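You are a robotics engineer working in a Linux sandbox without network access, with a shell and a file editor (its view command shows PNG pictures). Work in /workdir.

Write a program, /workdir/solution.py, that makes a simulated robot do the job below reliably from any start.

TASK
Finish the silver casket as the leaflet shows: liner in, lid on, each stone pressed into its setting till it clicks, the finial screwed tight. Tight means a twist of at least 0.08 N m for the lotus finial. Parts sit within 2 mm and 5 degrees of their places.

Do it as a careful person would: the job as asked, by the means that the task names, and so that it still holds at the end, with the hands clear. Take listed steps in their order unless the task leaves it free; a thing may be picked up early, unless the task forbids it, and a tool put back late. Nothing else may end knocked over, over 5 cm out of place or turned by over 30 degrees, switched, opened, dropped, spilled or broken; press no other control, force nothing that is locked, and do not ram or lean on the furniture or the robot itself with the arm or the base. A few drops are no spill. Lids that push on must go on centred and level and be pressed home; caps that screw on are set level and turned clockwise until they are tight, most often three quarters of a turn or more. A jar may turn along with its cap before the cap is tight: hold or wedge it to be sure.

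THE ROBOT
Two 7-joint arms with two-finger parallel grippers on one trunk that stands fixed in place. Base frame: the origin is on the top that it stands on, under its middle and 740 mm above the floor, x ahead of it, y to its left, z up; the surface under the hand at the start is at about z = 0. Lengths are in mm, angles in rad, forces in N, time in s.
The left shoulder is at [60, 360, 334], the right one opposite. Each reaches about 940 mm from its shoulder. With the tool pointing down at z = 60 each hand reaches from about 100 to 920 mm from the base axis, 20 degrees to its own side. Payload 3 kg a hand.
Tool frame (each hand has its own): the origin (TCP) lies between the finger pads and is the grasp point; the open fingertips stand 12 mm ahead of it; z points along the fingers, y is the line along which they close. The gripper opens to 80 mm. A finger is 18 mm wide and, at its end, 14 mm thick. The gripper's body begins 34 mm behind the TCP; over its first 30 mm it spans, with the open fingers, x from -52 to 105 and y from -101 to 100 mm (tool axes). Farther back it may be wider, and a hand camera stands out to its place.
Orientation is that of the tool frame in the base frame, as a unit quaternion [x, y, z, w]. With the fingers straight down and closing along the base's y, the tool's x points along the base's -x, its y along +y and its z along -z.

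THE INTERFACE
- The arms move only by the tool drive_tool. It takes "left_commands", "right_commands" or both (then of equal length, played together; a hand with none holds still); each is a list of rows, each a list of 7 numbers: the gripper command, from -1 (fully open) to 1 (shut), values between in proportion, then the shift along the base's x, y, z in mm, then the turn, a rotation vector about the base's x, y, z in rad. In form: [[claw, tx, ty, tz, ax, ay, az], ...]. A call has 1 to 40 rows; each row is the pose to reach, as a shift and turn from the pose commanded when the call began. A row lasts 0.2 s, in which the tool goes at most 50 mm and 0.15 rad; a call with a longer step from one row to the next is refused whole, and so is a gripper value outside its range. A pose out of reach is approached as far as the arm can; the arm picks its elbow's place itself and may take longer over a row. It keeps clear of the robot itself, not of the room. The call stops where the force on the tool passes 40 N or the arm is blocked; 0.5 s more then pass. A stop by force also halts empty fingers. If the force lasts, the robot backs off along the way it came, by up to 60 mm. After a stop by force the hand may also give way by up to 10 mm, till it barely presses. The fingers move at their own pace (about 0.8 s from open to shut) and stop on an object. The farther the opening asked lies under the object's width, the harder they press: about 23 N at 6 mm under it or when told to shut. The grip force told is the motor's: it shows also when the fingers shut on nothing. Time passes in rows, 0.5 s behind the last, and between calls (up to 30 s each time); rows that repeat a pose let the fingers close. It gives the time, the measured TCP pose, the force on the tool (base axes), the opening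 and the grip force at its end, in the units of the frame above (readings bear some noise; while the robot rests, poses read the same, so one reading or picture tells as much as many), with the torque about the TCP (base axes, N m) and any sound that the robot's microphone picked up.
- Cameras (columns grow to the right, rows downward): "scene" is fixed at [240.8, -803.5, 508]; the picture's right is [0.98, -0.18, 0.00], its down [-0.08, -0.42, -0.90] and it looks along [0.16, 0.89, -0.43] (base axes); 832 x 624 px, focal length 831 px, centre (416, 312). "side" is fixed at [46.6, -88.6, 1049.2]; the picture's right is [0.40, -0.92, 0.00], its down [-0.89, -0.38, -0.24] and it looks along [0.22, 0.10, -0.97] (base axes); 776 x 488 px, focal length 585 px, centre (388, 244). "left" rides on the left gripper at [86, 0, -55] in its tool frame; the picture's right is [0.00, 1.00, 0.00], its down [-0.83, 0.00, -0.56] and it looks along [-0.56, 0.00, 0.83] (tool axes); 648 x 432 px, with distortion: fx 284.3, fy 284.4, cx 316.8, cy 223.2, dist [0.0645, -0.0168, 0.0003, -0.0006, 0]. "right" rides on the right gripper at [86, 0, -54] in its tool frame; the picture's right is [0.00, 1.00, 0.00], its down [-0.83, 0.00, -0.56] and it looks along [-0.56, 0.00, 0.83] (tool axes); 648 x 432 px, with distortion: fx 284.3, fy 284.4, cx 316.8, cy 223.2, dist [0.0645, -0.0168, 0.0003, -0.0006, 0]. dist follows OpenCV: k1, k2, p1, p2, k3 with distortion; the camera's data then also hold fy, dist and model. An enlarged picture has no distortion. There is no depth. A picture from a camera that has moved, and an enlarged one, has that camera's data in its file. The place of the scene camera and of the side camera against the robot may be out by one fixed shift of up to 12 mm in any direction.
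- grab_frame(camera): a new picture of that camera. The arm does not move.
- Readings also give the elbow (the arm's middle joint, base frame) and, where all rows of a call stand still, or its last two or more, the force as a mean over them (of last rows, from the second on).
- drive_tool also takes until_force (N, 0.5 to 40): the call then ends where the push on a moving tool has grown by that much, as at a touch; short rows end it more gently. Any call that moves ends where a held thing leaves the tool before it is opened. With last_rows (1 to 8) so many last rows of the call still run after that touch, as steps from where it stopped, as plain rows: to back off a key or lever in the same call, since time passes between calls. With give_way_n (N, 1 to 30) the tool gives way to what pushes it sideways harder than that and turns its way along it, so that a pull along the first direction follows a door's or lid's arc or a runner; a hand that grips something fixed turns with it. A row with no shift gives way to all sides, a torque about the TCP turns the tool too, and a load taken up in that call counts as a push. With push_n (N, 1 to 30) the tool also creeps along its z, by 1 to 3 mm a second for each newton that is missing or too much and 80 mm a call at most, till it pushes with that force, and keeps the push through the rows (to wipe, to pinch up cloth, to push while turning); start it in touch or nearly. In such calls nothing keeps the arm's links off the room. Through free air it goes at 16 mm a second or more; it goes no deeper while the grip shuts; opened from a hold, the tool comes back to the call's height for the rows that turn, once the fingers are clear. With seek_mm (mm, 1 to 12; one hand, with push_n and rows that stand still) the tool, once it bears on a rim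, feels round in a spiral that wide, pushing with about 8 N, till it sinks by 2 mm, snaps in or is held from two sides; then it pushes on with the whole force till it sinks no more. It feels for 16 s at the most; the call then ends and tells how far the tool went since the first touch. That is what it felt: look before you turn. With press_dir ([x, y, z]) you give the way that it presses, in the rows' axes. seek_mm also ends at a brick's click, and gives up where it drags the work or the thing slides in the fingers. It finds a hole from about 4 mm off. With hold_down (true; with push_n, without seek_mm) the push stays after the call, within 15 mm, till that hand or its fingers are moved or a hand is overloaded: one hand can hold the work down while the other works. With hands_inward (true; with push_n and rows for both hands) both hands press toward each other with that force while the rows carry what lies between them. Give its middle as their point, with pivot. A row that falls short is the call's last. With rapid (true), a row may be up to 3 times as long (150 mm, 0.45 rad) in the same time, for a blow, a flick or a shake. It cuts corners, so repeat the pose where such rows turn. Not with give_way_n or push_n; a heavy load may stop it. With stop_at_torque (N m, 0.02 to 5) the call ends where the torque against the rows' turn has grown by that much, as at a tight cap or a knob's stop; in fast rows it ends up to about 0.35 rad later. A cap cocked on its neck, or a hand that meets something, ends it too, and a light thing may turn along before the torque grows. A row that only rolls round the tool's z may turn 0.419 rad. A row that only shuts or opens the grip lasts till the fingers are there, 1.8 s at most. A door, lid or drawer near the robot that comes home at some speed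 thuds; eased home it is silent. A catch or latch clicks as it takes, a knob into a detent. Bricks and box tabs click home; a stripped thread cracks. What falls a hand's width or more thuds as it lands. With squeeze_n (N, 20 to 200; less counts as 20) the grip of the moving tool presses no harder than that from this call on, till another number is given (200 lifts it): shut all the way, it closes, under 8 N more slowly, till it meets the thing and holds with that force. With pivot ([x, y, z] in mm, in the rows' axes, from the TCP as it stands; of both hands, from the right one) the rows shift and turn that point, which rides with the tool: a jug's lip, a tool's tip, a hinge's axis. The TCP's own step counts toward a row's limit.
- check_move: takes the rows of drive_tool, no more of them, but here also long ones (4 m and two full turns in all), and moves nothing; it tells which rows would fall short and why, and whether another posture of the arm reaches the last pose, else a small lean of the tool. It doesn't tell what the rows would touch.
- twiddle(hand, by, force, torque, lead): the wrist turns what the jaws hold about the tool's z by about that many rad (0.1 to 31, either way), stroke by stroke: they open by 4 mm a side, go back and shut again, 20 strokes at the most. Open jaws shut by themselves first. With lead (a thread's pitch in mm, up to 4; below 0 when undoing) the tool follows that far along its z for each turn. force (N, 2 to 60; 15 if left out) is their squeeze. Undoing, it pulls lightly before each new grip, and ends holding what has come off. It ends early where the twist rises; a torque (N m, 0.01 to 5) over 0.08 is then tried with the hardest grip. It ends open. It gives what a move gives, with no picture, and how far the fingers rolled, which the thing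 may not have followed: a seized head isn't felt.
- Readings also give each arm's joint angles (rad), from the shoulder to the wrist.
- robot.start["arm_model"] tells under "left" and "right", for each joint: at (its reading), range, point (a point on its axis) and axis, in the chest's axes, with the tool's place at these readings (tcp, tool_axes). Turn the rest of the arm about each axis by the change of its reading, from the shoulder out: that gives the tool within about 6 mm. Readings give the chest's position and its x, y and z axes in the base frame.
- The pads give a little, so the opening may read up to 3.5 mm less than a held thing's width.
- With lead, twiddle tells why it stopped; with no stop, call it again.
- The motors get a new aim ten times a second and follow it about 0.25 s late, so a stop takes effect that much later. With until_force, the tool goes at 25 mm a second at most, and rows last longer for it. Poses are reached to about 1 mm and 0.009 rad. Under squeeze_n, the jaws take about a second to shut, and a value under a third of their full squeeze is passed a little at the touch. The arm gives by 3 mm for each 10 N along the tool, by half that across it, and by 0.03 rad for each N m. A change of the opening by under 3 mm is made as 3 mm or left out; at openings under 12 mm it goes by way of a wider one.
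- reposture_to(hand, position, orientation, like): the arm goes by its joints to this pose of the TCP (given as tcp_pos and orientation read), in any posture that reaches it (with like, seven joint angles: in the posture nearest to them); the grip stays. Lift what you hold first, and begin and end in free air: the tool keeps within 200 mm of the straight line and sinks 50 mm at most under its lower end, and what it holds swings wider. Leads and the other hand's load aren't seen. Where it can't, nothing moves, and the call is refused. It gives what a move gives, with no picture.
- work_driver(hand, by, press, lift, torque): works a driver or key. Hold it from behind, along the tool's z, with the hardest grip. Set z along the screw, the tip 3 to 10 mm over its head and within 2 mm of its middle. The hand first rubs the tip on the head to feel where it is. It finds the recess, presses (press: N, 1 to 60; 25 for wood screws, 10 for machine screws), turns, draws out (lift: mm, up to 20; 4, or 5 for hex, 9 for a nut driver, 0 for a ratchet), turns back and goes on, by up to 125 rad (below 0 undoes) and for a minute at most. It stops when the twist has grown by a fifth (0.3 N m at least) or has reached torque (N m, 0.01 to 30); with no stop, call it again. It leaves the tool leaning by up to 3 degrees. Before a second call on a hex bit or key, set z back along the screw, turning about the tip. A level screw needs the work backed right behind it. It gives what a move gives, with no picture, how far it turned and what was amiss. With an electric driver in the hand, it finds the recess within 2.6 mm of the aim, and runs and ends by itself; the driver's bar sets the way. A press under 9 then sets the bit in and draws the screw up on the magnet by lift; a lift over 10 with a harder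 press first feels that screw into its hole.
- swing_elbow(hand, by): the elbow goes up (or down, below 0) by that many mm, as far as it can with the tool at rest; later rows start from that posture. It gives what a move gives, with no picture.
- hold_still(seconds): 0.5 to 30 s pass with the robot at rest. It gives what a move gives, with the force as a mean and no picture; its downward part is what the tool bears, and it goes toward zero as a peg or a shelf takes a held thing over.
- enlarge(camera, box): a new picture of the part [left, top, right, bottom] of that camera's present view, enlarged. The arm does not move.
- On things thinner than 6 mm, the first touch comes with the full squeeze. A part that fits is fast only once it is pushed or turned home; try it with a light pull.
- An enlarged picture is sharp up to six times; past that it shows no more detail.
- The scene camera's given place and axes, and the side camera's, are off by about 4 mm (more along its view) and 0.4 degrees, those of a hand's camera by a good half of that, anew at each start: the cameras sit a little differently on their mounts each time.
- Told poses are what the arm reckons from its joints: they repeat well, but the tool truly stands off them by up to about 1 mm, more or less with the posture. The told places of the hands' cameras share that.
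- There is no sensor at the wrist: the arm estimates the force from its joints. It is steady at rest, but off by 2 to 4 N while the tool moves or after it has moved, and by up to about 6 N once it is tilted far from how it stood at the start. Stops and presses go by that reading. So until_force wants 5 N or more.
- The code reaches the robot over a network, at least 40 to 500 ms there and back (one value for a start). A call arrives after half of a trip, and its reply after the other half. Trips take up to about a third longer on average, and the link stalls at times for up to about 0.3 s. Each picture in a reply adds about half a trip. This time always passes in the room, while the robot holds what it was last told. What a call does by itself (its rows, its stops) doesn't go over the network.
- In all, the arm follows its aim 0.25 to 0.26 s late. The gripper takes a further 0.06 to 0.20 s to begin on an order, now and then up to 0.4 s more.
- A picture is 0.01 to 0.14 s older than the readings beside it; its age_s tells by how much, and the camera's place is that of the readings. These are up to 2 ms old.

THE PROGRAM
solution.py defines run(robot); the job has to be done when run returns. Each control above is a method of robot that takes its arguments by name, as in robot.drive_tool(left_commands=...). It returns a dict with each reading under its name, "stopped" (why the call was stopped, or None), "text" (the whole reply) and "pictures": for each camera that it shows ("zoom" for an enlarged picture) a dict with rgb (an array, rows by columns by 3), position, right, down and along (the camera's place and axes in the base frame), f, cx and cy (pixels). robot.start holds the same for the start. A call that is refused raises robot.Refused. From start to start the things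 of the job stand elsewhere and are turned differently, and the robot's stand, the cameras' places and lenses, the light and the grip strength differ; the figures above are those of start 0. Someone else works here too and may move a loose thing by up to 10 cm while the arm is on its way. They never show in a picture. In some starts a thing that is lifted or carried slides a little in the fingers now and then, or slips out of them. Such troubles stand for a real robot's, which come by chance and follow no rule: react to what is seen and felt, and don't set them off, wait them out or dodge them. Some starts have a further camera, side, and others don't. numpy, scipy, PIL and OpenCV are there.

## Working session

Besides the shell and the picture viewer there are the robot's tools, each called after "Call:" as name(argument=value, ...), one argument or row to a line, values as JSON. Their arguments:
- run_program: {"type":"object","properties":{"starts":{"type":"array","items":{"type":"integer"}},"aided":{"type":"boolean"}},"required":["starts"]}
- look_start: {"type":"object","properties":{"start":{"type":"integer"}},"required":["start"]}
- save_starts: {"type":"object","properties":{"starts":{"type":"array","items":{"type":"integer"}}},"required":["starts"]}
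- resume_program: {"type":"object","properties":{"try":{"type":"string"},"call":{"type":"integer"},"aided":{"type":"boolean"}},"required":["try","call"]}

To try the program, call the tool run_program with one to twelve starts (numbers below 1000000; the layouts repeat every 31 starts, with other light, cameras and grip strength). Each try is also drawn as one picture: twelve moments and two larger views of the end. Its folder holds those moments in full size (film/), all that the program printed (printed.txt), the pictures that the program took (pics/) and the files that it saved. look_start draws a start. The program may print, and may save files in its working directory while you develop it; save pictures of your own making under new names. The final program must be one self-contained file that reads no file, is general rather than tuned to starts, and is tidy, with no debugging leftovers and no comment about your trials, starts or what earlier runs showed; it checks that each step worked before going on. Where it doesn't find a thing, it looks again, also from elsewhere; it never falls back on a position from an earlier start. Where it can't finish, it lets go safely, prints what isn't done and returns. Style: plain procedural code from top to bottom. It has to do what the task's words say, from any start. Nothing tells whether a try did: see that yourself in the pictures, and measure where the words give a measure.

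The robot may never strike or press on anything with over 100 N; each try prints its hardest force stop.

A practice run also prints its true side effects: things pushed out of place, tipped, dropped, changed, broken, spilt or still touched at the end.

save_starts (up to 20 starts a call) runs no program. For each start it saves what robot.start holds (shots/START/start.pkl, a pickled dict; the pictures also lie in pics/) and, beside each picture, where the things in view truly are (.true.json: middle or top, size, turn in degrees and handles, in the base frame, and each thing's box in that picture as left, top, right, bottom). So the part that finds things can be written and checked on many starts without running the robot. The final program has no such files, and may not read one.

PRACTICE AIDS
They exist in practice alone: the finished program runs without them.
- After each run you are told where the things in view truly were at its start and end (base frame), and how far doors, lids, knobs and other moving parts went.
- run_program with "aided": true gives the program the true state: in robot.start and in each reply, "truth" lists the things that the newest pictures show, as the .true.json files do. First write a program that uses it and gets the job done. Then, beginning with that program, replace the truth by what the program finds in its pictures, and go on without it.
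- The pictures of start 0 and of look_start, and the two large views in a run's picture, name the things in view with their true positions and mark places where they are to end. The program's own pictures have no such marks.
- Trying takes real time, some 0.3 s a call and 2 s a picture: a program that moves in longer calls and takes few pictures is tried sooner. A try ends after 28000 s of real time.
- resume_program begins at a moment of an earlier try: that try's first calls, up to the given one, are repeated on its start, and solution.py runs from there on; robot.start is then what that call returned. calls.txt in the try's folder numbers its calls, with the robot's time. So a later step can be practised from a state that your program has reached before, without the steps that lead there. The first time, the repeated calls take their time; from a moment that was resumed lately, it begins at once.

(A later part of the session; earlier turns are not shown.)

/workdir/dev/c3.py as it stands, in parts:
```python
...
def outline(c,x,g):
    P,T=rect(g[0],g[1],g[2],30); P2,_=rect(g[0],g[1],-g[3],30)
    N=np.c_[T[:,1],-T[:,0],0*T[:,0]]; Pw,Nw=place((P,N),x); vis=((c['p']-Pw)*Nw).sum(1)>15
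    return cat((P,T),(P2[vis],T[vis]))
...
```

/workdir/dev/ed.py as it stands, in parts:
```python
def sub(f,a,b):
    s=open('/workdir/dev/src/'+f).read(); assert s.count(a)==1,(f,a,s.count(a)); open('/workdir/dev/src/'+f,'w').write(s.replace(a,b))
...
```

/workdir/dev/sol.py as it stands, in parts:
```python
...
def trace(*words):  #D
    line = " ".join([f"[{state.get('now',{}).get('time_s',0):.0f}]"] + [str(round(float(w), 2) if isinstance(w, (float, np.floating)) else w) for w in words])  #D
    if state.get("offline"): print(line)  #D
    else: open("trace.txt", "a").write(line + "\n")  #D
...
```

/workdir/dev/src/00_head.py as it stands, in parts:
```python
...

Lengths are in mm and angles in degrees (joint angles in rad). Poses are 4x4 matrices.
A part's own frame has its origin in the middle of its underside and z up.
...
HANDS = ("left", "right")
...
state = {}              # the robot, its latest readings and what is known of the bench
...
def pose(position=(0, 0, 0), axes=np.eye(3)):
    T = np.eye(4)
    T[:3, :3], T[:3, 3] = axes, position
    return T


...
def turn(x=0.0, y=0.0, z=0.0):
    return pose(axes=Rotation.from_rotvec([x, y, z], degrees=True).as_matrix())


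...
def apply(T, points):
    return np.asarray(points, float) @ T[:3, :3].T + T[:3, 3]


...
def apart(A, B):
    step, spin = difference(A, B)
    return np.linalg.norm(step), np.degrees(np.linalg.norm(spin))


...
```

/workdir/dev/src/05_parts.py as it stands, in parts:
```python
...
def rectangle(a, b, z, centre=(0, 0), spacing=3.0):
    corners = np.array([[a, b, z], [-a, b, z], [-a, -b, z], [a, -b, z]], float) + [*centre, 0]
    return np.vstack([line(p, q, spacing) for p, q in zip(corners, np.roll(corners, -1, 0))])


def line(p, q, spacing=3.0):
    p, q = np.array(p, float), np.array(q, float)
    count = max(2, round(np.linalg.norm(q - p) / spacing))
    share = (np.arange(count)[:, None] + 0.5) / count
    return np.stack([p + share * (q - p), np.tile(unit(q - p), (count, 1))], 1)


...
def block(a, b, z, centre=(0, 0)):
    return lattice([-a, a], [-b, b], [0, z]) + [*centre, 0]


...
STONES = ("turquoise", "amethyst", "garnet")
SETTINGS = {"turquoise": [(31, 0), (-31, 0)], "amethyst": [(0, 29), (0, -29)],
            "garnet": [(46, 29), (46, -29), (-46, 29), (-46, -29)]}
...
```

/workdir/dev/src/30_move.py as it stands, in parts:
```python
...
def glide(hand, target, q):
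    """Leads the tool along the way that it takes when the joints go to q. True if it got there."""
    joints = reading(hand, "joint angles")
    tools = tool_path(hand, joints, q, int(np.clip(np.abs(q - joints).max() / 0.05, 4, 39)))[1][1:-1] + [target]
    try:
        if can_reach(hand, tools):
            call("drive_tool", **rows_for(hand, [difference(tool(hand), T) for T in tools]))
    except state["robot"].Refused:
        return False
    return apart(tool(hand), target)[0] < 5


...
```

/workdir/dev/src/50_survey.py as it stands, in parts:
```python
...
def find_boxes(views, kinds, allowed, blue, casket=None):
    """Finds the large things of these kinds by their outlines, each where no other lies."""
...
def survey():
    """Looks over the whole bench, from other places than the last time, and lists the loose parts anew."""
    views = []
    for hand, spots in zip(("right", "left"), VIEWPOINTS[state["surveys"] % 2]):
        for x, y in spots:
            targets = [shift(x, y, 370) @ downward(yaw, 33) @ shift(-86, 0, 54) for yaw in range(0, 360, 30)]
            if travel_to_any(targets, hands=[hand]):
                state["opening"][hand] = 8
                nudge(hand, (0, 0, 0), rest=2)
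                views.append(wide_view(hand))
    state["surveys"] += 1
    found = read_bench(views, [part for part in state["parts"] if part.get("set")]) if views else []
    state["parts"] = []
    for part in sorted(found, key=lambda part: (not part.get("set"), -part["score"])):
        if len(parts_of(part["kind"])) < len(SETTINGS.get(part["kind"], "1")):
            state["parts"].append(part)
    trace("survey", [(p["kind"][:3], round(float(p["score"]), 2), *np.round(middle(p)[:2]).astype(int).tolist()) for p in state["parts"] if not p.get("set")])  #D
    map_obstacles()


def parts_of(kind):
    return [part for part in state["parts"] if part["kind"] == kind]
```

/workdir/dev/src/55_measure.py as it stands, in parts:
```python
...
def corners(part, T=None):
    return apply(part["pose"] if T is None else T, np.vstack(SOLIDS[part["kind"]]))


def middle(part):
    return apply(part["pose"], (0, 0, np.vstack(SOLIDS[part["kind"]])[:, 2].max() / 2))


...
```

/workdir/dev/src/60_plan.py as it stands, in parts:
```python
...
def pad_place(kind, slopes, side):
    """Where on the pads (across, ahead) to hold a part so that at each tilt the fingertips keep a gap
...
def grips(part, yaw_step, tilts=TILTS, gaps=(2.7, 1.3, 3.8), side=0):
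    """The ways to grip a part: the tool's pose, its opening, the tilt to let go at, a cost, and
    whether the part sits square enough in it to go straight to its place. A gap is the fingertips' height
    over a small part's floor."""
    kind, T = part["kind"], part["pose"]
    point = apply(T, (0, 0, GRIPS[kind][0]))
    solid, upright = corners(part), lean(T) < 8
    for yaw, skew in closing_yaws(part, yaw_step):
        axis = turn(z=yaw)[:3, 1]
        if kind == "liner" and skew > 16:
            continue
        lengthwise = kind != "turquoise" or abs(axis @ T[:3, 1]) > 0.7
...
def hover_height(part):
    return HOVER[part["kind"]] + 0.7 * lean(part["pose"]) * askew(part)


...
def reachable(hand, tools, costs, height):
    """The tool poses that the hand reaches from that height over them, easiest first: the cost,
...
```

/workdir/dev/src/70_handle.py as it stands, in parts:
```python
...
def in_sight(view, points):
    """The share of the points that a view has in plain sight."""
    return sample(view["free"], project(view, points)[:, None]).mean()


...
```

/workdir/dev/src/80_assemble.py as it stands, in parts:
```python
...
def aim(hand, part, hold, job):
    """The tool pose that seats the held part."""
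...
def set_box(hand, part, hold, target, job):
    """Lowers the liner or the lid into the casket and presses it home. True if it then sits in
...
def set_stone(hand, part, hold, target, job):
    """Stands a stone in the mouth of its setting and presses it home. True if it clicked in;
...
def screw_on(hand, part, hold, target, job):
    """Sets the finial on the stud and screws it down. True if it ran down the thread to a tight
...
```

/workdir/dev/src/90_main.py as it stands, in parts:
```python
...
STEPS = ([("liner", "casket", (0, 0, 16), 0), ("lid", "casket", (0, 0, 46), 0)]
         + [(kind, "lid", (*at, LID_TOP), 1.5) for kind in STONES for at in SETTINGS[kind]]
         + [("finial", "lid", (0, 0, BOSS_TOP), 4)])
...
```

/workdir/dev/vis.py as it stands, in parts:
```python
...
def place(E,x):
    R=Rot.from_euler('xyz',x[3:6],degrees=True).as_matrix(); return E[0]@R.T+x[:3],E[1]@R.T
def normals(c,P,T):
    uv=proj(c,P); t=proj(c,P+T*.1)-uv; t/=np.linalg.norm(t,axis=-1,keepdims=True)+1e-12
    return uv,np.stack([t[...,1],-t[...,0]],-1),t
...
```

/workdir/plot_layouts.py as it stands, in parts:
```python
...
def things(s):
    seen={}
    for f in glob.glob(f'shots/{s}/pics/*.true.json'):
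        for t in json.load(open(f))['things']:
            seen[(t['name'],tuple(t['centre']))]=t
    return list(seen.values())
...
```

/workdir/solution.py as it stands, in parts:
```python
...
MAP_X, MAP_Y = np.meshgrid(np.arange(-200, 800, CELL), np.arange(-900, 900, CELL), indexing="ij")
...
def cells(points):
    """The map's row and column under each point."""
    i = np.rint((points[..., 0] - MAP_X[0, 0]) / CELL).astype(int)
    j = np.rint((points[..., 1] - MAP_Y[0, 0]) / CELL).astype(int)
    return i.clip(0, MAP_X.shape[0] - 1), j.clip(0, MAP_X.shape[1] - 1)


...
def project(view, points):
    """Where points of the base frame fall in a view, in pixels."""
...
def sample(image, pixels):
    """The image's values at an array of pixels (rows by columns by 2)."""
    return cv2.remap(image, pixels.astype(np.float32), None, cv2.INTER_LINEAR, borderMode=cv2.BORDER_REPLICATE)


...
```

```bash
cd /workdir; sed -n 1700,1990p solution.py; head -c 1500 runs/059_start200/calls.txt; grep -n twiddle runs/059_start200/calls.txt | cut -c1-400
```

```text
def put_down(job, tilt):
    """Sets the held part down on a free spot, the tool at that tilt or as near it as can be."""
    hand, part, _ = state["held"]
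    for share in (1, 0.85, 0.6, 0):
        for target, q in ways_down(job, tilt * share)[:5]:
            if travel(hand, target, q, 25):
                if not lower(hand, tool(hand)[2, 3] - target[2, 3] - 5, force=8):
                    lower(hand, 5.4, stride=1, force=6)
                let_go(by=12)
                part["pose"] = rested(part, part["pose"], state["heights"][2][cells(middle(part))])
                return
    raise Stuck(f"there is no room to put the {part['kind']} down")


# ---------------------------------------------------------------- putting the parts in their places

def held_pose(hand, part, hold):
    """Where the held part now sits in the hand; None if it has slid or turned too far to be set like that."""
    kind = part["kind"]
    view = view_of(hand, dict(part, pose=tool(hand) @ hold))
    expected = view["tool"] @ hold
    if kind in STONES:
        outline = stone_outline(view, kind, middle(dict(part, pose=expected)))
        if outline is None:
            return None
        rim = -outline["reach"][COMPASS[:, 1].argmin()]             # the picture shows its base uppermost
        slid = (rim - project(view, corners(part, expected))[:, 1].min()) / magnification(view, expected[:3, 3])
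        fitted = fit_stone(kind, [view], expected, [0.8, 0.8, 0.4, 0.3, 0.3, 6])[0] if kind == "turquoise" else expected
        return hold if abs(slid) < 1.6 and apart(fitted, expected)[1] < 3.5 else None
    if kind == "finial":
        T, quality = fit_shape(kind, [view], expected, [1.5, 1.5, 0.1, 0.1, 0.1, 0.1])
        return hold if quality > 0.25 and apart(T, expected)[0] < 2.2 else None
    T, quality = best_shape(kind, [view], [(expected, [1, 1, 1, 1, 1, 1.5]), (expected, [3, 3, 3, 5, 5, 5])], 0.6)
    good = quality > 0.45 and lean(T) < 7
    return inverse(view["tool"]) @ T if good else None


def aim(hand, part, hold, job):
    """The tool pose that seats the held part."""
    now = tool(hand) @ hold
    goal = shift(*seat(job)[:3, 3]) @ turn(z=heading(seat(job)))
    if part["kind"] in ("garnet", "finial"):
        goal = shift(*goal[:3, 3]) @ turn(z=heading(now))
    else:
        goal = min((goal @ turn(z=by) for by in symmetries(part["kind"])), key=lambda T: apart(T, now)[1])
    if part["kind"] in CORNERS:
        upright = downward(heading(goal) - heading(now) + heading(tool(hand)) + 180, job["tilt"])
        return shift(*goal[:3, 3] - (upright @ hold)[:3, 3]) @ upright
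    return goal @ inverse(hold)


def bring(hand, part, hold, job):
    """Carries the held part over its place and measures both. Gives how it is held there; None if
    it has to be put down again."""
    for _ in range(4):
        ways = placings(hand, part, hold, job)
        if ways and travel(hand, *ways[0][1:]):
            found = look_from_above(hand, job["host"]) or job["host"]["kind"] == "casket"     # that is bolted down
            return held_pose(hand, part, hold) if found else None
    return None


def set_box(hand, part, hold, target, job):
    """Lowers the liner or the lid into the casket and presses it home. True if it then sits in
    its place; if it sticks on the way, the hand keeps it."""
    hover = tool(hand)
    entry = height = 42 if part["kind"] == "liner" else 12
    move(hand, above(target, entry + 4), stride=12)
    settle(hand, above(target, entry))
    for stride in (1.5, 1, 1):          # the rim may guide it in with a touch or two
        touched = height > 4 and lower(hand, height - 3, stride=stride)
        before, height = height, tool(hand)[2, 3] - target[2, 3]
        if not touched or height > before - 1:
            break
    if height < 5:
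        lower(hand, 14, stride=0.6, force=18)
    if tool(hand)[2, 3] > target[2, 3] + 3:
        move(hand, hover, stride=6)
        return False
    let_go(by=12)
    part["pose"] = seat(job)
    if part["kind"] == "lid":
        move(hand, hover, stride=25)
        if not look_from_above(hand, part):
            return False
    return np.abs(part["pose"][:3, 3] - seat(job)[:3, 3]).max() < 2.5 and lean(part["pose"]) < 1.5


def clicked():
    return state["heard"].rfind("snap") > state["heard"].rfind("pop")


def press(hand, target):
    """Presses with the shut fingertips, step by step and free of side force, till a click comes."""
    set_opening(hand, 0)
    move(hand, above(target, 10), stride=8)
    settle(hand, above(target, 7))
    idle = reading(hand, "ft_force")
    nudge(hand, (0, 0, -5), stride=0.8, rest=2)
    for _ in range(20):
        force = reading(hand, "ft_force") - idle
        if clicked() or force[2] > 33 or tool(hand)[2, 3] < target[2, 3] - 3:
            break
        if not nudge(hand, (0.12 * force[0], 0.12 * force[1], -1), stride=0.5, rest=2):
            break
    nudge(hand, (0, 0, 33), stride=10)


def feel_in(hand, target):
    """Lowers the held stone into the mouth of its setting, trying round about while it lands on the rim."""
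    move(hand, above(target, 10), stride=8)
    for aside in [(0, 0, 0), *oval(1, 1, 0, count=6)[[0, 3, 1, 4, 2, 5], 0], (0, 0, 0)]:
        rise(hand, target[2, 3] + 8)
        settle(hand, shift(*aside) @ above(target, 6), within=0.25)
        idle = reading(hand, "ft_force")
        nudge(hand, (0, 0, -5), stride=0.8, rest=2)
        if tool(hand)[2, 3] < target[2, 3] + 2.2 or reading(hand, "ft_force")[2] < idle[2] + 3.5:
            break


def set_stone(hand, part, hold, target, job):
    """Stands a stone in the mouth of its setting and presses it home. True if it clicked in;
    otherwise the hand takes it out again."""
    state["heard"] = ""
    feel_in(hand, target)
    let_go(by=6)
    top = seat(job)[:3, 3] + (0, 0, CORNERS[part["kind"]][:, 2].max())
    press(hand, pose(top, target[:3, :3]) @ shift(z=-FINGERTIP))
    if clicked():
        part["pose"] = target @ hold
        return True
    take_up(hand, part, above(target, 1.3), width_along(part, target[:3, 1]) + 8)
    return False


def twist(hand, by):
    """Turns the finial with the fingers. Gives how far they rolled and why they stopped."""
    reply = call("twiddle", hand=hand, by=by, force=15, torque=0.14, lead=PITCH * np.sign(by).item())
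    return abs(reply.get("fingers rolled") or 0), reply["stopped"] or ""


def find_stud(hand, target):
    """Lowers the held finial and, if it lands on top of the stud, feels round for the hole. True if it then sits on the thread."""
    move(hand, above(target, 16), stride=8)
    settle(hand, above(target, 11), within=0.25)
    lower(hand, 12, stride=1, force=6)
    sunk = tool(hand)[2, 3] < target[2, 3] + 5.8
    if not sunk:
        nudge(hand, (0, 0, 0), rest=1, push_n=8, seek_mm=4)
        sunk = "it sank and" in str(state["now"]["stopped"]) or tool(hand)[2, 3] < target[2, 3] + 5.8
    return sunk and tool(hand)[2, 3] > target[2, 3] + 2


def screw_on(hand, part, hold, target, job):
    """Sets the finial on the stud and screws it down. True if it ran down the thread to a tight
    stop; otherwise the hand takes it off again."""
    if find_stud(hand, target):
        stud, turned, rolled, stop = (target + tool(hand))[:2, 3] / 2, 0, 0, ""
        while turned < 60 and not (stop and rolled < 1.5):      # a true stop comes again at once
            nudge(hand, (*(stud - tool(hand)[:2, 3]), 0), stride=2)
            rolled, stop = twist(hand, 12.6)
            turned += max(rolled, 1)
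            state["opening"][hand] = float(reading(hand, "width"))
        if turned > 22 and "twist" in stop:
            part["pose"], state["held"] = seat(job), None
            nudge(hand, (0, 0, 28), stride=7)
            return True
        for _ in range(3):
            if reading(hand, "grasp_force") < 3:
                twist(hand, -25.0)
        set_opening(hand, 0)
    nudge(hand, (0, 0, 20), stride=4)
    return False


def next_part(kind):
    """The likeliest loose part of that kind; looks over the bench again if none is known."""
    for again in range(3):
        if again:
            survey()
        loose = [part for part in parts_of(kind) if not part.get("set") and part["score"] > 0]
        if loose:
            return max(loose, key=lambda part: part["score"])
    raise Stuck(f"no loose {kind} is to be seen")


def attempt(part, job):
    """Takes a part up and sets it in its place (True), or on a free spot for a better grip."""
    plan = approach(part, job)
    if plan is None:
        return False
    hand = plan["hand"]
    if not take_up(hand, part, plan["tool"], plan["opening"]):
        state["refused"][hand].append(plan["q"])
        survey()
        return False
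    hold = bring(*state["held"], job) if plan["final"] else None
    if hold is not None:
        state["held"] = (hand, part, hold)
        setter = set_stone if part["kind"] in STONES else screw_on if part["kind"] == "finial" else set_box
        if setter(hand, part, hold, aim(hand, part, hold, job), job):
            return True
    if state["held"]:
        job["detours"] += 1
        put_down(job, plan["after"])
    return False


def install(job):
    """Goes on fetching a part of the job's kind until one sits in its place."""
    for _ in range(16):
        part = next_part(job["kind"])
        part["score"] = 2
        job["ease"], job["setter"], job["tilt"] = easiest_placing(part, job)
        try:
            if attempt(part, job):
                part["set"] = True
                return
        except Slipped:
            survey()
    raise Stuck(f"the {job['kind']} would not go in its place")


# ---------------------------------------------------------------- the job

# Each step: the part, what it goes on, its place there, and how far it stands proud at first.
STEPS = ([("liner", "casket", (0, 0, 16), 0), ("lid", "casket", (0, 0, 46), 0)]
         + [(kind, "lid", (*at, LID_TOP), 1.5) for kind in STONES for at in SETTINGS[kind]]
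         + [("finial", "lid", (0, 0, BOSS_TOP), 4)])


def begin(robot):
    start = robot.start
    state.clear()
    state.update(robot=robot, now=start, heard="", parts=[], missing=[], surveys=0, held=None, steps=list(STEPS), random=np.random.default_rng(0),
                 arms=start["arm_model"], chest=np.array(start["chest position"], float),
                 opening={hand: 80.0 for hand in HANDS}, parked={hand: False for hand in HANDS},
                 refused={hand: [] for hand in HANDS})
    state["lens"] = {hand: start["pictures"][hand] for hand in HANDS}
    state["told mount"] = {hand: inverse(tool(hand)) @ told_camera(state["lens"][hand]) for hand in HANDS}
    state["mount"] = dict(state["told mount"])
    unseen = np.clip(1.5 * (MAP_X - 340), 90, 275) + 900 * (MAP_X > 740)
    state["ground"] = np.maximum(robot_heights(), unseen).astype(np.float32)
    map_obstacles()


def prepare():
    """Calibrates the hand cameras, maps the bench and makes sure of the casket's place."""
    for hand in HANDS:
        hand_back_off(hand)
    for hand in HANDS:
        calibrate(hand)
    for _ in range(4):
        survey()
        for casket in parts_of("casket"):
            if inspect(casket):
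                return
            state["missing"].append(("casket", middle(casket)))
            casket["set"] = False
    raise Stuck("the casket is not to be seen")


def assemble():
    while state["steps"]:
        kind, host, at, proud = state["steps"][0]
        install(dict(kind=kind, host=parts_of(host)[0], at=at, proud=proud, detours=0))
        state["steps"].pop(0)


def withdraw():
    """Lowers whatever is still held until it rests, lets go and lifts the hands clear."""
    if state["held"]:
        hand, state["held"] = state["held"][0], None
        for _ in range(6):
            if lower(hand, 80, stride=2.5, force=7):
                break
        set_opening(hand, reading(hand, "width") + 12)
    map_obstacles()
    for hand in sorted(HANDS, key=state["parked"].get):
        waypoint(hand, 430, 300, 430)


def run(robot):
    begin(robot)
    try:
        prepare()
        assemble()
    except (Stuck, robot.Refused) as reason:
        print(f"Stopped: {reason}. Not done:", ", ".join(step[0] for step in state["steps"]))
    withdraw()
1 1.1 s drive_tool
2 2.3 s drive_tool
3 3.5 s drive_tool
4 5.2 s drive_tool
5 6.0 s drive_tool
6 7.2 s hold_still
7 7.3 s enlarge
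8 8.9 s drive_tool
9 10.0 s hold_still
10 10.2 s enlarge
11 11.7 s drive_tool
12 12.8 s hold_still
13 13.0 s enlarge
14 14.5 s drive_tool
15 15.7 s hold_still
16 15.8 s enlarge
17 19.7 s reposture_to
18 21.4 s reposture_to
19 21.5 s check_move
20 22.8 s drive_tool
21 22.9 s grab_frame
22 24.3 s drive_tool
23 26.2 s reposture_to
24 26.4 s check_move
25 27.6 s drive_tool
26 28.9 s drive_tool
27 29.0 s grab_frame
28 31.1 s reposture_to
29 31.3 s check_move
30 32.5 s drive_tool
31 32.7 s grab_frame
32 37.3 s reposture_to
33 41.8 s reposture_to
34 41.9 s check_move
35 43.1 s drive_tool
36 43.3 s grab_frame
37 45.4 s reposture_to
38 45.5 s check_move
39 46.8 s drive_tool
40 46.9 s grab_frame
41 48.3 s drive_tool
42 50.9 s reposture_to
43 51.1 s check_move
44 53.1 s drive_tool
45 54.3 s drive_tool
46 54.5 s grab_frame
47 57.0 s reposture_to
48 57.2 s check_move
49 58.4 s drive_tool
50 58.6 s grab_frame
51 81.5 s reposture_to
52 81.7 s check_move
53 82.7 s drive_tool
54 84.0 s drive_tool
55 84.2 s check_move
56 85.8 s drive_tool
57 86.0 s enlarge
58 87.7 s drive_tool
59 87.9 s enlarge
60 89.2 s check_move
61 90.3 s drive_tool
62 94.5 s reposture_to
63 98.6 s reposture_to
64 101.2 s reposture_to
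65 101.4 s check_move
66 102.4 s drive_tool
67 103.7 s drive_tool
68 103.8 s check_move
69 105.3 s drive_tool
70 105.4 s enlarge
71 107.0 s drive_tool
72 107.2 s en984:984 1409.8 s twiddle
986:986 1459.3 s twiddle
988:988 1515.3 s twiddle
990:990 1528.3 s twiddle
```

```bash
cd /workdir; python3 -m pyflakes solution.py 2>&1 | head; grep -n "refusal" dev/src/*.py; awk 'length>124 {print FILENAME":"FNR": "length}' dev/src/*.py | wc -l; for f in dev/src/*.py; do grep -nv '#D$' $f | awk -v f=$f '{l=$0; sub(/^[0-9]+:/,"",l); if (length(l)>122) print f":"$0}'; done
```

```text
python3.13: No module named pyflakes
dev/src/30_move.py:124:    except state["robot"].Refused as refusal:
dev/src/30_move.py:125:        trace("swing refused", hand, target[:3, 3], q, refusal)  #D
26
dev/src/05_parts.py:56:    + [block(*size, 52, np.multiply(at, side)) for size, at in (((2, 41), (57, 0)), ((59, 2), (0, 39))) for side in (1, -1)],
dev/src/05_parts.py:64:    "liner": np.vstack([rectangle(54, 36, 27), rectangle(51, 33, 27)] + [line((x, -31, 27.5), (x, 31, 27.5), 2) for x in (3, -3)]),
dev/src/30_move.py:153:    ends = np.array([shift(*top[:3, 3]) @ turn(z=way) @ shift(far, 0, tilt) @ turn(y=-tilt) @ turn(z=-way) @ pose(axes=T[:3, :3])
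dev/src/45_fit.py:50:    profile = np.mean([sample(view["log"], across + k * normals[..., ::-1] * [1, -1]) for k in np.linspace(-0.6, 0.6, 7)], 0)
dev/src/50_survey.py:135:            scores *= (blue == (kind == "liner")) * (np.abs(sheet).max(2) < 85) * (points[..., 2] > 20) * weights[cells(points)]
dev/src/50_survey.py:204:    parts = sorted(done, key=lambda part: part["pose"][2, 3]) or find_boxes(views, ["casket"], allowed & (MAP_X < 500), blue)
dev/src/55_measure.py:139:        inside = [cv2.pointPolygonTest(cv2.convexHull(other), tuple(p), True) for p in project(view, apply(T, outline[:, 0]))]
dev/src/55_measure.py:209:    T = (locate_stone if part["kind"] in STONES else locate_finial if part["kind"] == "finial" else locate_box)(part, views)
dev/src/55_measure.py:210:    if T is None or any(other is not part and other.get("set") and apart(other["pose"], T)[0] < 6 for other in parts_of(part["kind"])):
dev/src/60_plan.py:81:                    floors = [((spot - solid) @ up).max() if gap else 14 if kind == "liner" else 5 for up in ((0, 0, 1), spin[2])]
dev/src/60_plan.py:82:                    across, ahead = pad_place(kind, [(tilt, floors[0], gap), (after, floors[1], -2)], side)     # it may drop a little
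dev/src/60_plan.py:84:                    cost = 2 * abs(side) + skew / 12 + (abs(tilt) + abs(after)) / 60 + 0.4 * (tilt < -25) + 0.4 * (after < -25) + max(gap - 3.3, 0)
dev/src/60_plan.py:88:                        cost += rest / 10 + max(leaning - rest - 8, 0) / 10 + 2 * (not lengthwise) + 0.6 * max(ahead - 9, 0)
dev/src/60_plan.py:138:    return sorted([(costs[i] + effort[k], i, q[k]) for k, i in enumerate(usable) if np.isfinite(effort[k])], key=lambda o: o[0])
dev/src/60_plan.py:194:                ways += reachable(hand, tools, np.where(np.isin(np.arange(len(order)), batch), costs + extra, np.inf), hover_height(part))
dev/src/70_handle.py:17:    if in_sight(view, middle(part) + 1.3 * (corners(part) - middle(part))) == 1 and (ray[:, 2] > state["heights"][2][cells(ray)]).all():
dev/src/70_handle.py:34:        faults = [[-40 * in_sight(view, rim) + np.linalg.norm(step - (-70, 0, 0)) / 6 for view, step in zip(views, steps)]]
dev/src/80_assemble.py:139:    """Lowers the held finial and, if it lands on top of the stud, feels round for the hole. True if it then sits on the thread."""
dev/src/90_main.py:12:    state.update(robot=robot, now=start, heard="", parts=[], missing=[], surveys=0, held=None, steps=list(STEPS), random=np.random.default_rng(0),
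```

```bash
cd /workdir; cat > dev/_a.py <<'E'
import ast,re,collections
src=open('/workdir/solution.py').read()
t=ast.parse(src)
names=collections.Counter(n.id for n in ast.walk(t) if isinstance(n,ast.Name) and isinstance(n.ctx,ast.Load))
for n in t.body:
    if isinstance(n,(ast.FunctionDef,ast.ClassDef)) and not names[n.name]: print('unused',n.name)
    if isinstance(n,ast.Assign):
        for x in ast.walk(n.targets[0]):
            if isinstance(x,ast.Name) and not names[x.id]: print('unused const',x.id)
    if isinstance(n,ast.FunctionDef):
        loads={x.id for x in ast.walk(n) if isinstance(x,ast.Name) and isinstance(x.ctx,ast.Load)}
        stores={x.id for x in ast.walk(n) if isinstance(x,ast.Name) and isinstance(x.ctx,ast.Store)}|{a.arg for a in n.args.args}
        u=stores-loads-{'_'}
        if u: print(n.name,'unused locals',u)
        if not ast.get_docstring(n) and n.end_lineno-n.lineno>6: print('no doc',n.name,n.end_lineno-n.lineno)
print(collections.Counter(re.findall(r'state\["([a-z ]+)"\]',src)))
E
python3 dev/_a.py; cat dev/ed.py
```

```text
set_box unused locals {'hold'}
screw_on unused locals {'hold'}
no doc begin 12
unused run
no doc run 7
Counter({'held': 23, 'heights': 10, 'opening': 7, 'parked': 7, 'parts': 6, 'mount': 5, 'arms': 4, 'heard': 4, 'told mount': 4, 'lens': 4, 'steps': 4, 'refused': 3, 'ground': 3, 'robot': 3, 'now': 3, 'missing': 3, 'chest': 2, 'gate': 2, 'surveys': 2, 'random': 1})
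def sub(f,a,b):
    s=open('/workdir/dev/src/'+f).read(); assert s.count(a)==1,(f,a,s.count(a)); open('/workdir/dev/src/'+f,'w').write(s.replace(a,b))
def redef(f,name,new):
    """replace top-level def name by new text"""
    import re
    s=open('/workdir/dev/src/'+f).read()
    m=re.search(r'^def %s\(.*?(?=^\S|\Z)'%name,s[:],re.S|re.M) if False else None
    i=s.index('\ndef %s('%name)+1 if ('\ndef %s('%name) in s else None
    assert i is not None,(f,name)
    m=re.search(r'\n\n\n(?=\S)|\n*\Z',s[i:]); j=i+m.start()
    new=new.strip('\n')
    out=s[:i]+new+s[j:] if new else s[:i]+s[j:].lstrip('\n')
    open('/workdir/dev/src/'+f,'w').write(out)
```

```bash
cd /workdir/dev; grep -n "set_box\|screw_on\|set_stone\|setter" src/*.py | cut -c1-170; sed -n 66,100p src/60_plan.py; sed -n 1,25p src/90_main.py; sed -n 45,68p src/90_main.py; cat src/99_trace.py; grep -n '#D$' src/80_assemble.py | cut -c1-200
```

```text
src/60_plan.py:232:    for arm in (hand, job["setter"]):
src/80_assemble.py:53:def set_box(hand, part, hold, target, job):
src/80_assemble.py:116:def set_stone(hand, part, hold, target, job):
src/80_assemble.py:152:def screw_on(hand, part, hold, target, job):
src/80_assemble.py:199:        setter = set_stone if part["kind"] in STONES else screw_on if part["kind"] == "finial" else set_box
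src/80_assemble.py:200:        if setter(hand, part, hold, aim(hand, part, hold, job), job):
src/80_assemble.py:213:        job["ease"], job["setter"], job["tilt"] = easiest_placing(part, job)
    for yaw, skew in closing_yaws(part, yaw_step):
        axis = turn(z=yaw)[:3, 1]
        if kind == "liner" and skew > 16:
            continue
        lengthwise = kind != "turquoise" or abs(axis @ T[:3, 1]) > 0.7
        opening = width_along(part, axis) + (10 if kind in CORNERS else 20)
        for tilt in tilts:
            for after in TILTS if tilts is TILTS and not upright else [tilt]:
                spin = turn(*axis * (after - tilt))[:3, :3]
                leaning = np.degrees(np.arccos(np.clip(spin[2] @ T[:3, 2], -1, 1)))
                rest = resting_lean(kind, leaning)
                if after != tilt and rest >= max(resting_lean(kind, lean(T)), 1):
                    continue
                for gap in gaps if kind in CORNERS else (0,):
                    spot = point + (0, 0, max(gap - 2.7, 2 * abs(side)))        # a shallow grip takes the part higher up
                    floors = [((spot - solid) @ up).max() if gap else 14 if kind == "liner" else 5 for up in ((0, 0, 1), spin[2])]
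                    across, ahead = pad_place(kind, [(tilt, floors[0], gap), (after, floors[1], -2)], side)     # it may drop a little
                    final = upright and skew < 3 and lengthwise and gap in (0, 2.7) and not side
                    cost = 2 * abs(side) + skew / 12 + (abs(tilt) + abs(after)) / 60 + 0.4 * (tilt < -25) + 0.4 * (after < -25) + max(gap - 3.3, 0)
                    if upright:
                        cost += 0.3 * (gap == 1.3)
                    else:
                        cost += rest / 10 + max(leaning - rest - 8, 0) / 10 + 2 * (not lengthwise) + 0.6 * max(ahead - 9, 0)
                    if ahead < GRIPS[kind][2]:
                        yield dict(tool=shift(*spot) @ downward(yaw, tilt) @ shift(-across, 0, -ahead),
                                   opening=opening, after=after, final=final, cost=cost)


def askew(part):
    """Whether the part is a liner or a lid that leans on something."""
    return part["kind"] not in CORNERS and lean(part["pose"]) >= 8


def askew_grips(part):
    """The ways to grip a leaning box: as if it lay level, or the liner across its outer walls."""
# ---------------------------------------------------------------- the job

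# Each step: the part, what it goes on, its place there, and how far it stands proud at first.
STEPS = ([("liner", "casket", (0, 0, 16), 0), ("lid", "casket", (0, 0, 46), 0)]
         + [(kind, "lid", (*at, LID_TOP), 1.5) for kind in STONES for at in SETTINGS[kind]]
         + [("finial", "lid", (0, 0, BOSS_TOP), 4)])


def begin(robot):
    start = robot.start
    state.clear()
    state.update(robot=robot, now=start, heard="", parts=[], missing=[], surveys=0, held=None, steps=list(STEPS), random=np.random.default_rng(0),
                 arms=start["arm_model"], chest=np.array(start["chest position"], float),
                 opening={hand: 80.0 for hand in HANDS}, parked={hand: False for hand in HANDS},
                 refused={hand: [] for hand in HANDS})
    state["lens"] = {hand: start["pictures"][hand] for hand in HANDS}
    state["told mount"] = {hand: inverse(tool(hand)) @ told_camera(state["lens"][hand]) for hand in HANDS}
    state["mount"] = dict(state["told mount"])
    unseen = np.clip(1.5 * (MAP_X - 340), 90, 275) + 900 * (MAP_X > 740)
    state["ground"] = np.maximum(robot_heights(), unseen).astype(np.float32)
    map_obstacles()


def prepare():
    """Calibrates the hand cameras, maps the bench and makes sure of the casket's place."""
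        state["steps"].pop(0)


def withdraw():
    """Lowers whatever is still held until it rests, lets go and lifts the hands clear."""
    if state["held"]:
        hand, state["held"] = state["held"][0], None
        for _ in range(6):
            if lower(hand, 80, stride=2.5, force=7):
                break
        set_opening(hand, reading(hand, "width") + 12)
    map_obstacles()
    for hand in sorted(HANDS, key=state["parked"].get):
        waypoint(hand, 430, 300, 430)


def run(robot):
    begin(robot)
    try:
        prepare()
        assemble()
    except (Stuck, robot.Refused) as reason:
        print(f"Stopped: {reason}. Not done:", ", ".join(step[0] for step in state["steps"]))
    withdraw()
np.set_printoptions(precision=2, suppress=True, linewidth=200, legacy="1.25")  #D
def trace(*words):  #D
    line = " ".join([f"[{state.get('now',{}).get('time_s',0):.0f}]"] + [str(round(float(w), 2) if isinstance(w, (float, np.floating)) else w) for w in words])  #D
    if state.get("offline"): print(line)  #D
    else: open("trace.txt", "a").write(line + "\n")  #D
def show(T): return np.r_[T[:3, 3], heading(T), lean(T)]  #D
def check(part):  #D
    near = [t for t in state.get("truth") or [] if part["kind"] in t["name"].split()[-1]]  #D
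    if near:  #D
        t = min(near, key=lambda t: np.linalg.norm(t["centre"] - middle(part)))  #D
        trace("   truth err", part["kind"], middle(part) - t["centre"], "yaw", (heading(part["pose"]) - t["yaw"] + 45) % 90 - 45, "tilt", t["tilt"])  #D
def keep():  #D
    import pickle; pickle.dump({k: v for k, v in state.items() if k not in ("robot", "now", "heights")}, open("state_%02d_%.2f.pkl" % (11 - len(state["steps"]), state["now"]["time_s"]), "wb"))  #D
def dump(tag, kind, views, start, spread):  #D
    if state.get("offline") or state.get("dumped") is views[-1]["rgb"]: return  #D
    import pickle; state["dumped"] = views[-1]["rgb"]; state["dumps"] = state.get("dumps", 0) + 1  #D
    pickle.dump((kind, [{k: v for k, v in view.items() if k != "log"} for view in views], start, spread, state.get("truth")), open("fit_%04d_%03d_%s_%s.pkl" % (state["now"]["time_s"], state["dumps"], tag, kind), "wb"))  #D
def watch(control, reply):  #D
    for hand in HANDS if "left_tcp_pos" in reply else ():  #D
        q = np.array(reply[hand + "_joint angles"]); old = state.setdefault("oldq", {}).get(hand, q)  #D
        if abs(q[2] - old[2]) > .45 or hand not in state["oldq"]: trace("  swivel", hand, control, reading(hand, "tcp_pos"), q); state["oldq"][hand] = q  #D
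9:        dump("held", kind, [view], expected, None)  #D
16:        trace("in hand", kind, "turned", apart(fitted, expected)[1], "slid", slid)  #D
20:        trace("in hand finial", difference(expected, T)[0], quality)  #D
24:    trace("in hand", kind, "moved (tool axes)", (inverse(view["tool"]) @ T)[:3, 3] - hold[:3, 3], np.degrees(difference(expected, T)[1]), quality, good)  #D
63:        trace("box going down", touched, difference(target, tool(hand))[0], reading(hand, "ft_force"))  #D
68:    trace("box down", part["kind"], difference(target, tool(hand))[0], reading(hand, "ft_force"))  #D
94:        trace("  press", difference(target, tool(hand))[0], force)  #D
99:    trace("pressed", clicked(), difference(target, tool(hand))[0], reading(hand, "ft_force") - idle)  #D
111:        trace("stone down", aside, difference(target, tool(hand))[0], reading(hand, "ft_force") - idle)  #D
134:    trace("twist", by, reply.get("fingers rolled"), reply["stopped"], tool(hand)[:3, 3], reading(hand, "width"))  #D
143:    trace("finial down", difference(target, tool(hand))[0])  #D
148:        trace("seek", state["now"]["stopped"], difference(target, tool(hand))[0])  #D
156:        keep()  #D
219:            trace("slipped")  #D
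```

```bash
cd /workdir/dev; cat > _e.py <<'E'
from ed import sub
sub('00_head.py','''Lengths are in mm and angles''','''The hand cameras survey the bench. Each part is then measured from close by, taken up, checked in
the hand, set in its place and checked there; a part that lies badly for that is first put down
on a free spot, and one that has moved or slipped away is looked for again.

Lengths are in mm and angles''')
sub('05_parts.py','''    + [block(*size, 52, np.multiply(at, side)) for size, at in (((2, 41), (57, 0)), ((59, 2), (0, 39))) for side in (1, -1)],''',
'''    + [block(*size, 52, np.multiply(at, side))
       for size, at in (((2, 41), (57, 0)), ((59, 2), (0, 39))) for side in (1, -1)],''')
sub('05_parts.py','''rectangle(51, 33, 27)] + [line(''','''rectangle(51, 33, 27)]
                       + [line(''')
sub('30_move.py','''    except state["robot"].Refused as refusal:
        trace("swing refused", hand, target[:3, 3], q, refusal)  #D''','''    except state["robot"].Refused:
        trace("swing refused", hand, target[:3, 3], q)  #D''')
sub('30_move.py','''@ turn(y=-tilt) @ turn(z=-way) @ pose(axes=T[:3, :3])
                     for far''','''@ turn(y=-tilt) @ turn(z=-way)
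                     @ pose(axes=T[:3, :3]) for far''')
sub('45_fit.py','''    profile = np.mean([sample(view["log"], across + k * normals[..., ::-1] * [1, -1]) for k in np.linspace(-0.6, 0.6, 7)], 0)''',
'''    along = normals[..., ::-1] * [1, -1]
    profile = np.mean([sample(view["log"], across + k * along) for k in np.linspace(-0.6, 0.6, 7)], 0)''')
sub('50_survey.py','''            scores *= (blue == (kind == "liner")) * (np.abs(sheet).max(2) < 85) * (points[..., 2] > 20) * weights[cells(points)]''',
'''            possible = (blue == (kind == "liner")) & (np.abs(sheet).max(2) < 85) & (points[..., 2] > 20)
            scores *= possible * weights[cells(points)]''')
sub('50_survey.py','''    parts = sorted(done, key=lambda part: part["pose"][2, 3]) or find_boxes(views, ["casket"], allowed & (MAP_X < 500), blue)''',
'''    parts = (sorted(done, key=lambda part: part["pose"][2, 3])
             or find_boxes(views, ["casket"], allowed & (MAP_X < 500), blue))''')
sub('50_survey.py','''        if len(parts_of(part["kind"])) < len(SETTINGS.get(part["kind"], "1")):''',
'''        needed = len(SETTINGS[part["kind"]]) if part["kind"] in STONES else 1
        if len(parts_of(part["kind"])) < needed:''')
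sub('55_measure.py','''        inside = [cv2.pointPolygonTest(cv2.convexHull(other), tuple(p), True) for p in project(view, apply(T, outline[:, 0]))]''',
'''        inside = [cv2.pointPolygonTest(cv2.convexHull(other), tuple(p), True)
                  for p in project(view, apply(T, outline[:, 0]))]''')
sub('55_measure.py','''    T = (locate_stone if part["kind"] in STONES else locate_finial if part["kind"] == "finial" else locate_box)(part, views)
    if T is None or any(other is not part and other.get("set") and apart(other["pose"], T)[0] < 6 for other in parts_of(part["kind"])):''',
'''    kind = part["kind"]
    T = (locate_stone if kind in STONES else locate_finial if kind == "finial" else locate_box)(part, views)
    done = [other["pose"] for other in parts_of(kind) if other is not part and other.get("set")]
    if T is None or any(apart(other, T)[0] < 6 for other in done):''')
sub('60_plan.py','''                    spot = point + (0, 0, max(gap - 2.7, 2 * abs(side)))        # a shallow grip takes the part higher up
                    floors = [((spot - solid) @ up).max() if gap else 14 if kind == "liner" else 5 for up in ((0, 0, 1), spin[2])]
                    across, ahead = pad_place(kind, [(tilt, floors[0], gap), (after, floors[1], -2)], side)     # it may drop a little
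''','''                    spot = point + (0, 0, max(gap - 2.7, 2 * abs(side)))    # a shallow grip takes the part higher up
                    floors = [((spot - solid) @ up).max() if gap else 14 if kind == "liner" else 5
                              for up in ((0, 0, 1), spin[2])]
                    across, ahead = pad_place(kind, [(tilt, floors[0], gap), (after, floors[1], -2)], side)
''')
sub('60_plan.py','''                    cost = 2 * abs(side) + skew / 12 + (abs(tilt) + abs(after)) / 60 + 0.4 * (tilt < -25) + 0.4 * (after < -25) + max(gap - 3.3, 0)
''','''                    cost = 2 * abs(side) + skew / 12 + (abs(tilt) + abs(after)) / 60
                    cost += 0.4 * (tilt < -25) + 0.4 * (after < -25) + max(gap - 3.3, 0)
''')
sub('60_plan.py','''                        cost += rest / 10 + max(leaning - rest - 8, 0) / 10 + 2 * (not lengthwise) + 0.6 * max(ahead - 9, 0)
''','''                        cost += rest / 10 + max(leaning - rest - 8, 0) / 10
                        cost += 2 * (not lengthwise) + 0.6 * max(ahead - 9, 0)
''')
sub('60_plan.py','''    return sorted([(costs[i] + effort[k], i, q[k]) for k, i in enumerate(usable) if np.isfinite(effort[k])], key=lambda o: o[0])''',
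'''    ways = [(costs[i] + effort[k], i, q[k]) for k, i in enumerate(usable) if np.isfinite(effort[k])]
    return sorted(ways, key=lambda way: way[0])''')
sub('60_plan.py','''                ways += reachable(hand, tools, np.where(np.isin(np.arange(len(order)), batch), costs + extra, np.inf), hover_height(part))''',
'''                chosen = np.isin(np.arange(len(order)), batch)
                ways += reachable(hand, tools, np.where(chosen, costs + extra, np.inf), hover_height(part))''')
sub('60_plan.py','''    """The ways to grip a part: the tool's pose, its opening, the tilt to let go at, a cost, and
    whether the part sits square enough in it to go straight to its place. A gap is the fingertips' height
    over a small part's floor."""''','''    """The ways to grip a part: the tool's pose, its opening, the tilt to let go at, a cost, and
    whether the part sits square enough in it to go straight to its place. A gap is the fingertips'
    height over a small part's floor; a side of 1 or -1 grips with that edge of the pads."""''')
sub('70_handle.py','''    if in_sight(view, middle(part) + 1.3 * (corners(part) - middle(part))) == 1 and (ray[:, 2] > state["heights"][2][cells(ray)]).all():''',
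'''    surround = middle(part) + 1.3 * (corners(part) - middle(part))
    if in_sight(view, surround) == 1 and (ray[:, 2] > state["heights"][2][cells(ray)]).all():''')
sub('70_handle.py','''np.linalg.norm(step - (-70, 0, 0)) / 6 for view, step in zip(views, steps)]]''','''np.linalg.norm(step - (-70, 0, 0)) / 6
                   for view, step in zip(views, steps)]]''')
sub('80_assemble.py','''feels round for the hole. True if it then sits on the thread."""''','''feels round for the hole.
    True if it then sits on the thread."""''')
sub('80_assemble.py','def set_box(hand, part, hold, target, job):','def set_box(hand, part, target, job):')
sub('80_assemble.py','def screw_on(hand, part, hold, target, job):','def screw_on(hand, part, target, job):')
sub('80_assemble.py','def set_stone(hand, part, hold, target, job):','def set_stone(hand, part, target, job):')
sub('80_assemble.py','''    state["heard"] = ""
    feel_in''','''    state["heard"], hold = "", state["held"][2]
    feel_in''')
sub('80_assemble.py','setter(hand, part, hold, aim(','setter(hand, part, aim(')
sub('90_main.py','''    start = robot.start
    state.clear()
    state.update(robot=robot, now=start, heard="", parts=[], missing=[], surveys=0, held=None, steps=list(STEPS), random=np.random.default_rng(0),
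                 arms=start["arm_model"], chest=np.array(start["chest position"], float),
                 opening={hand: 80.0 for hand in HANDS}, parked={hand: False for hand in HANDS},
                 refused={hand: [] for hand in HANDS})
''','''    """Sets up the state; until it has been seen, the bench counts as full of tall things."""
    start = robot.start
    state.clear()
    state.update(
        robot=robot, now=start, heard="", steps=list(STEPS), surveys=0, random=np.random.default_rng(0),
        arms=start["arm_model"], chest=np.array(start["chest position"], float),
        opening={hand: 80.0 for hand in HANDS}, parked={hand: False for hand in HANDS},
        parts=[],                                   # each with its kind, its pose and whether it is set
        missing=[],                                 # kinds and places where a close look found nothing
        held=None,                                  # the hand, the part and its pose in the tool's frame
        refused={hand: [] for hand in HANDS})       # postures that did not work
''')
E
python3 _e.py; ./build.sh final; python3 _a.py; awk 'length>122' ../solution.py | wc -l; wc ../solution.py; grep -n "trace\|#D\|truth\|keep()\|dump(" ../solution.py; grep -n "def locate(" -A14 ../solution.py; diff <(cat src_bak14/*.py | grep -v '#D$') ../solution.py | grep -c '^[<>]'
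```

```text
unused run
no doc run 7
Counter({'held': 24, 'heights': 10, 'opening': 7, 'parked': 7, 'parts': 6, 'mount': 5, 'arms': 4, 'heard': 4, 'told mount': 4, 'lens': 4, 'steps': 4, 'refused': 3, 'ground': 3, 'robot': 3, 'now': 3, 'missing': 3, 'chest': 2, 'gate': 2, 'surveys': 2, 'random': 1})
0
 2015 12708 96239 ../solution.py
1288:def locate(part, views):
1289-    """Measures a part anew. False if it is not where it was."""
1290-    kind = part["kind"]
1291-    T = (locate_stone if kind in STONES else locate_finial if kind == "finial" else locate_box)(part, views)
1292-    done = [other["pose"] for other in parts_of(kind) if other is not part and other.get("set")]
1293-    if T is None or any(apart(other, T)[0] < 6 for other in done):
1294-        return False
1295-    part["pose"] = T
1296-    return True
1297-
1298-
1299-def view_of(hand, part):
1300-    """A close view of a part."""
1301-    points = apply(part["pose"], EDGES["casket"][:, 0]) if part["kind"] == "casket" else corners(part)
1302-    return close_view(hand, points, 12 if part["kind"] in CORNERS else 8)
92
```

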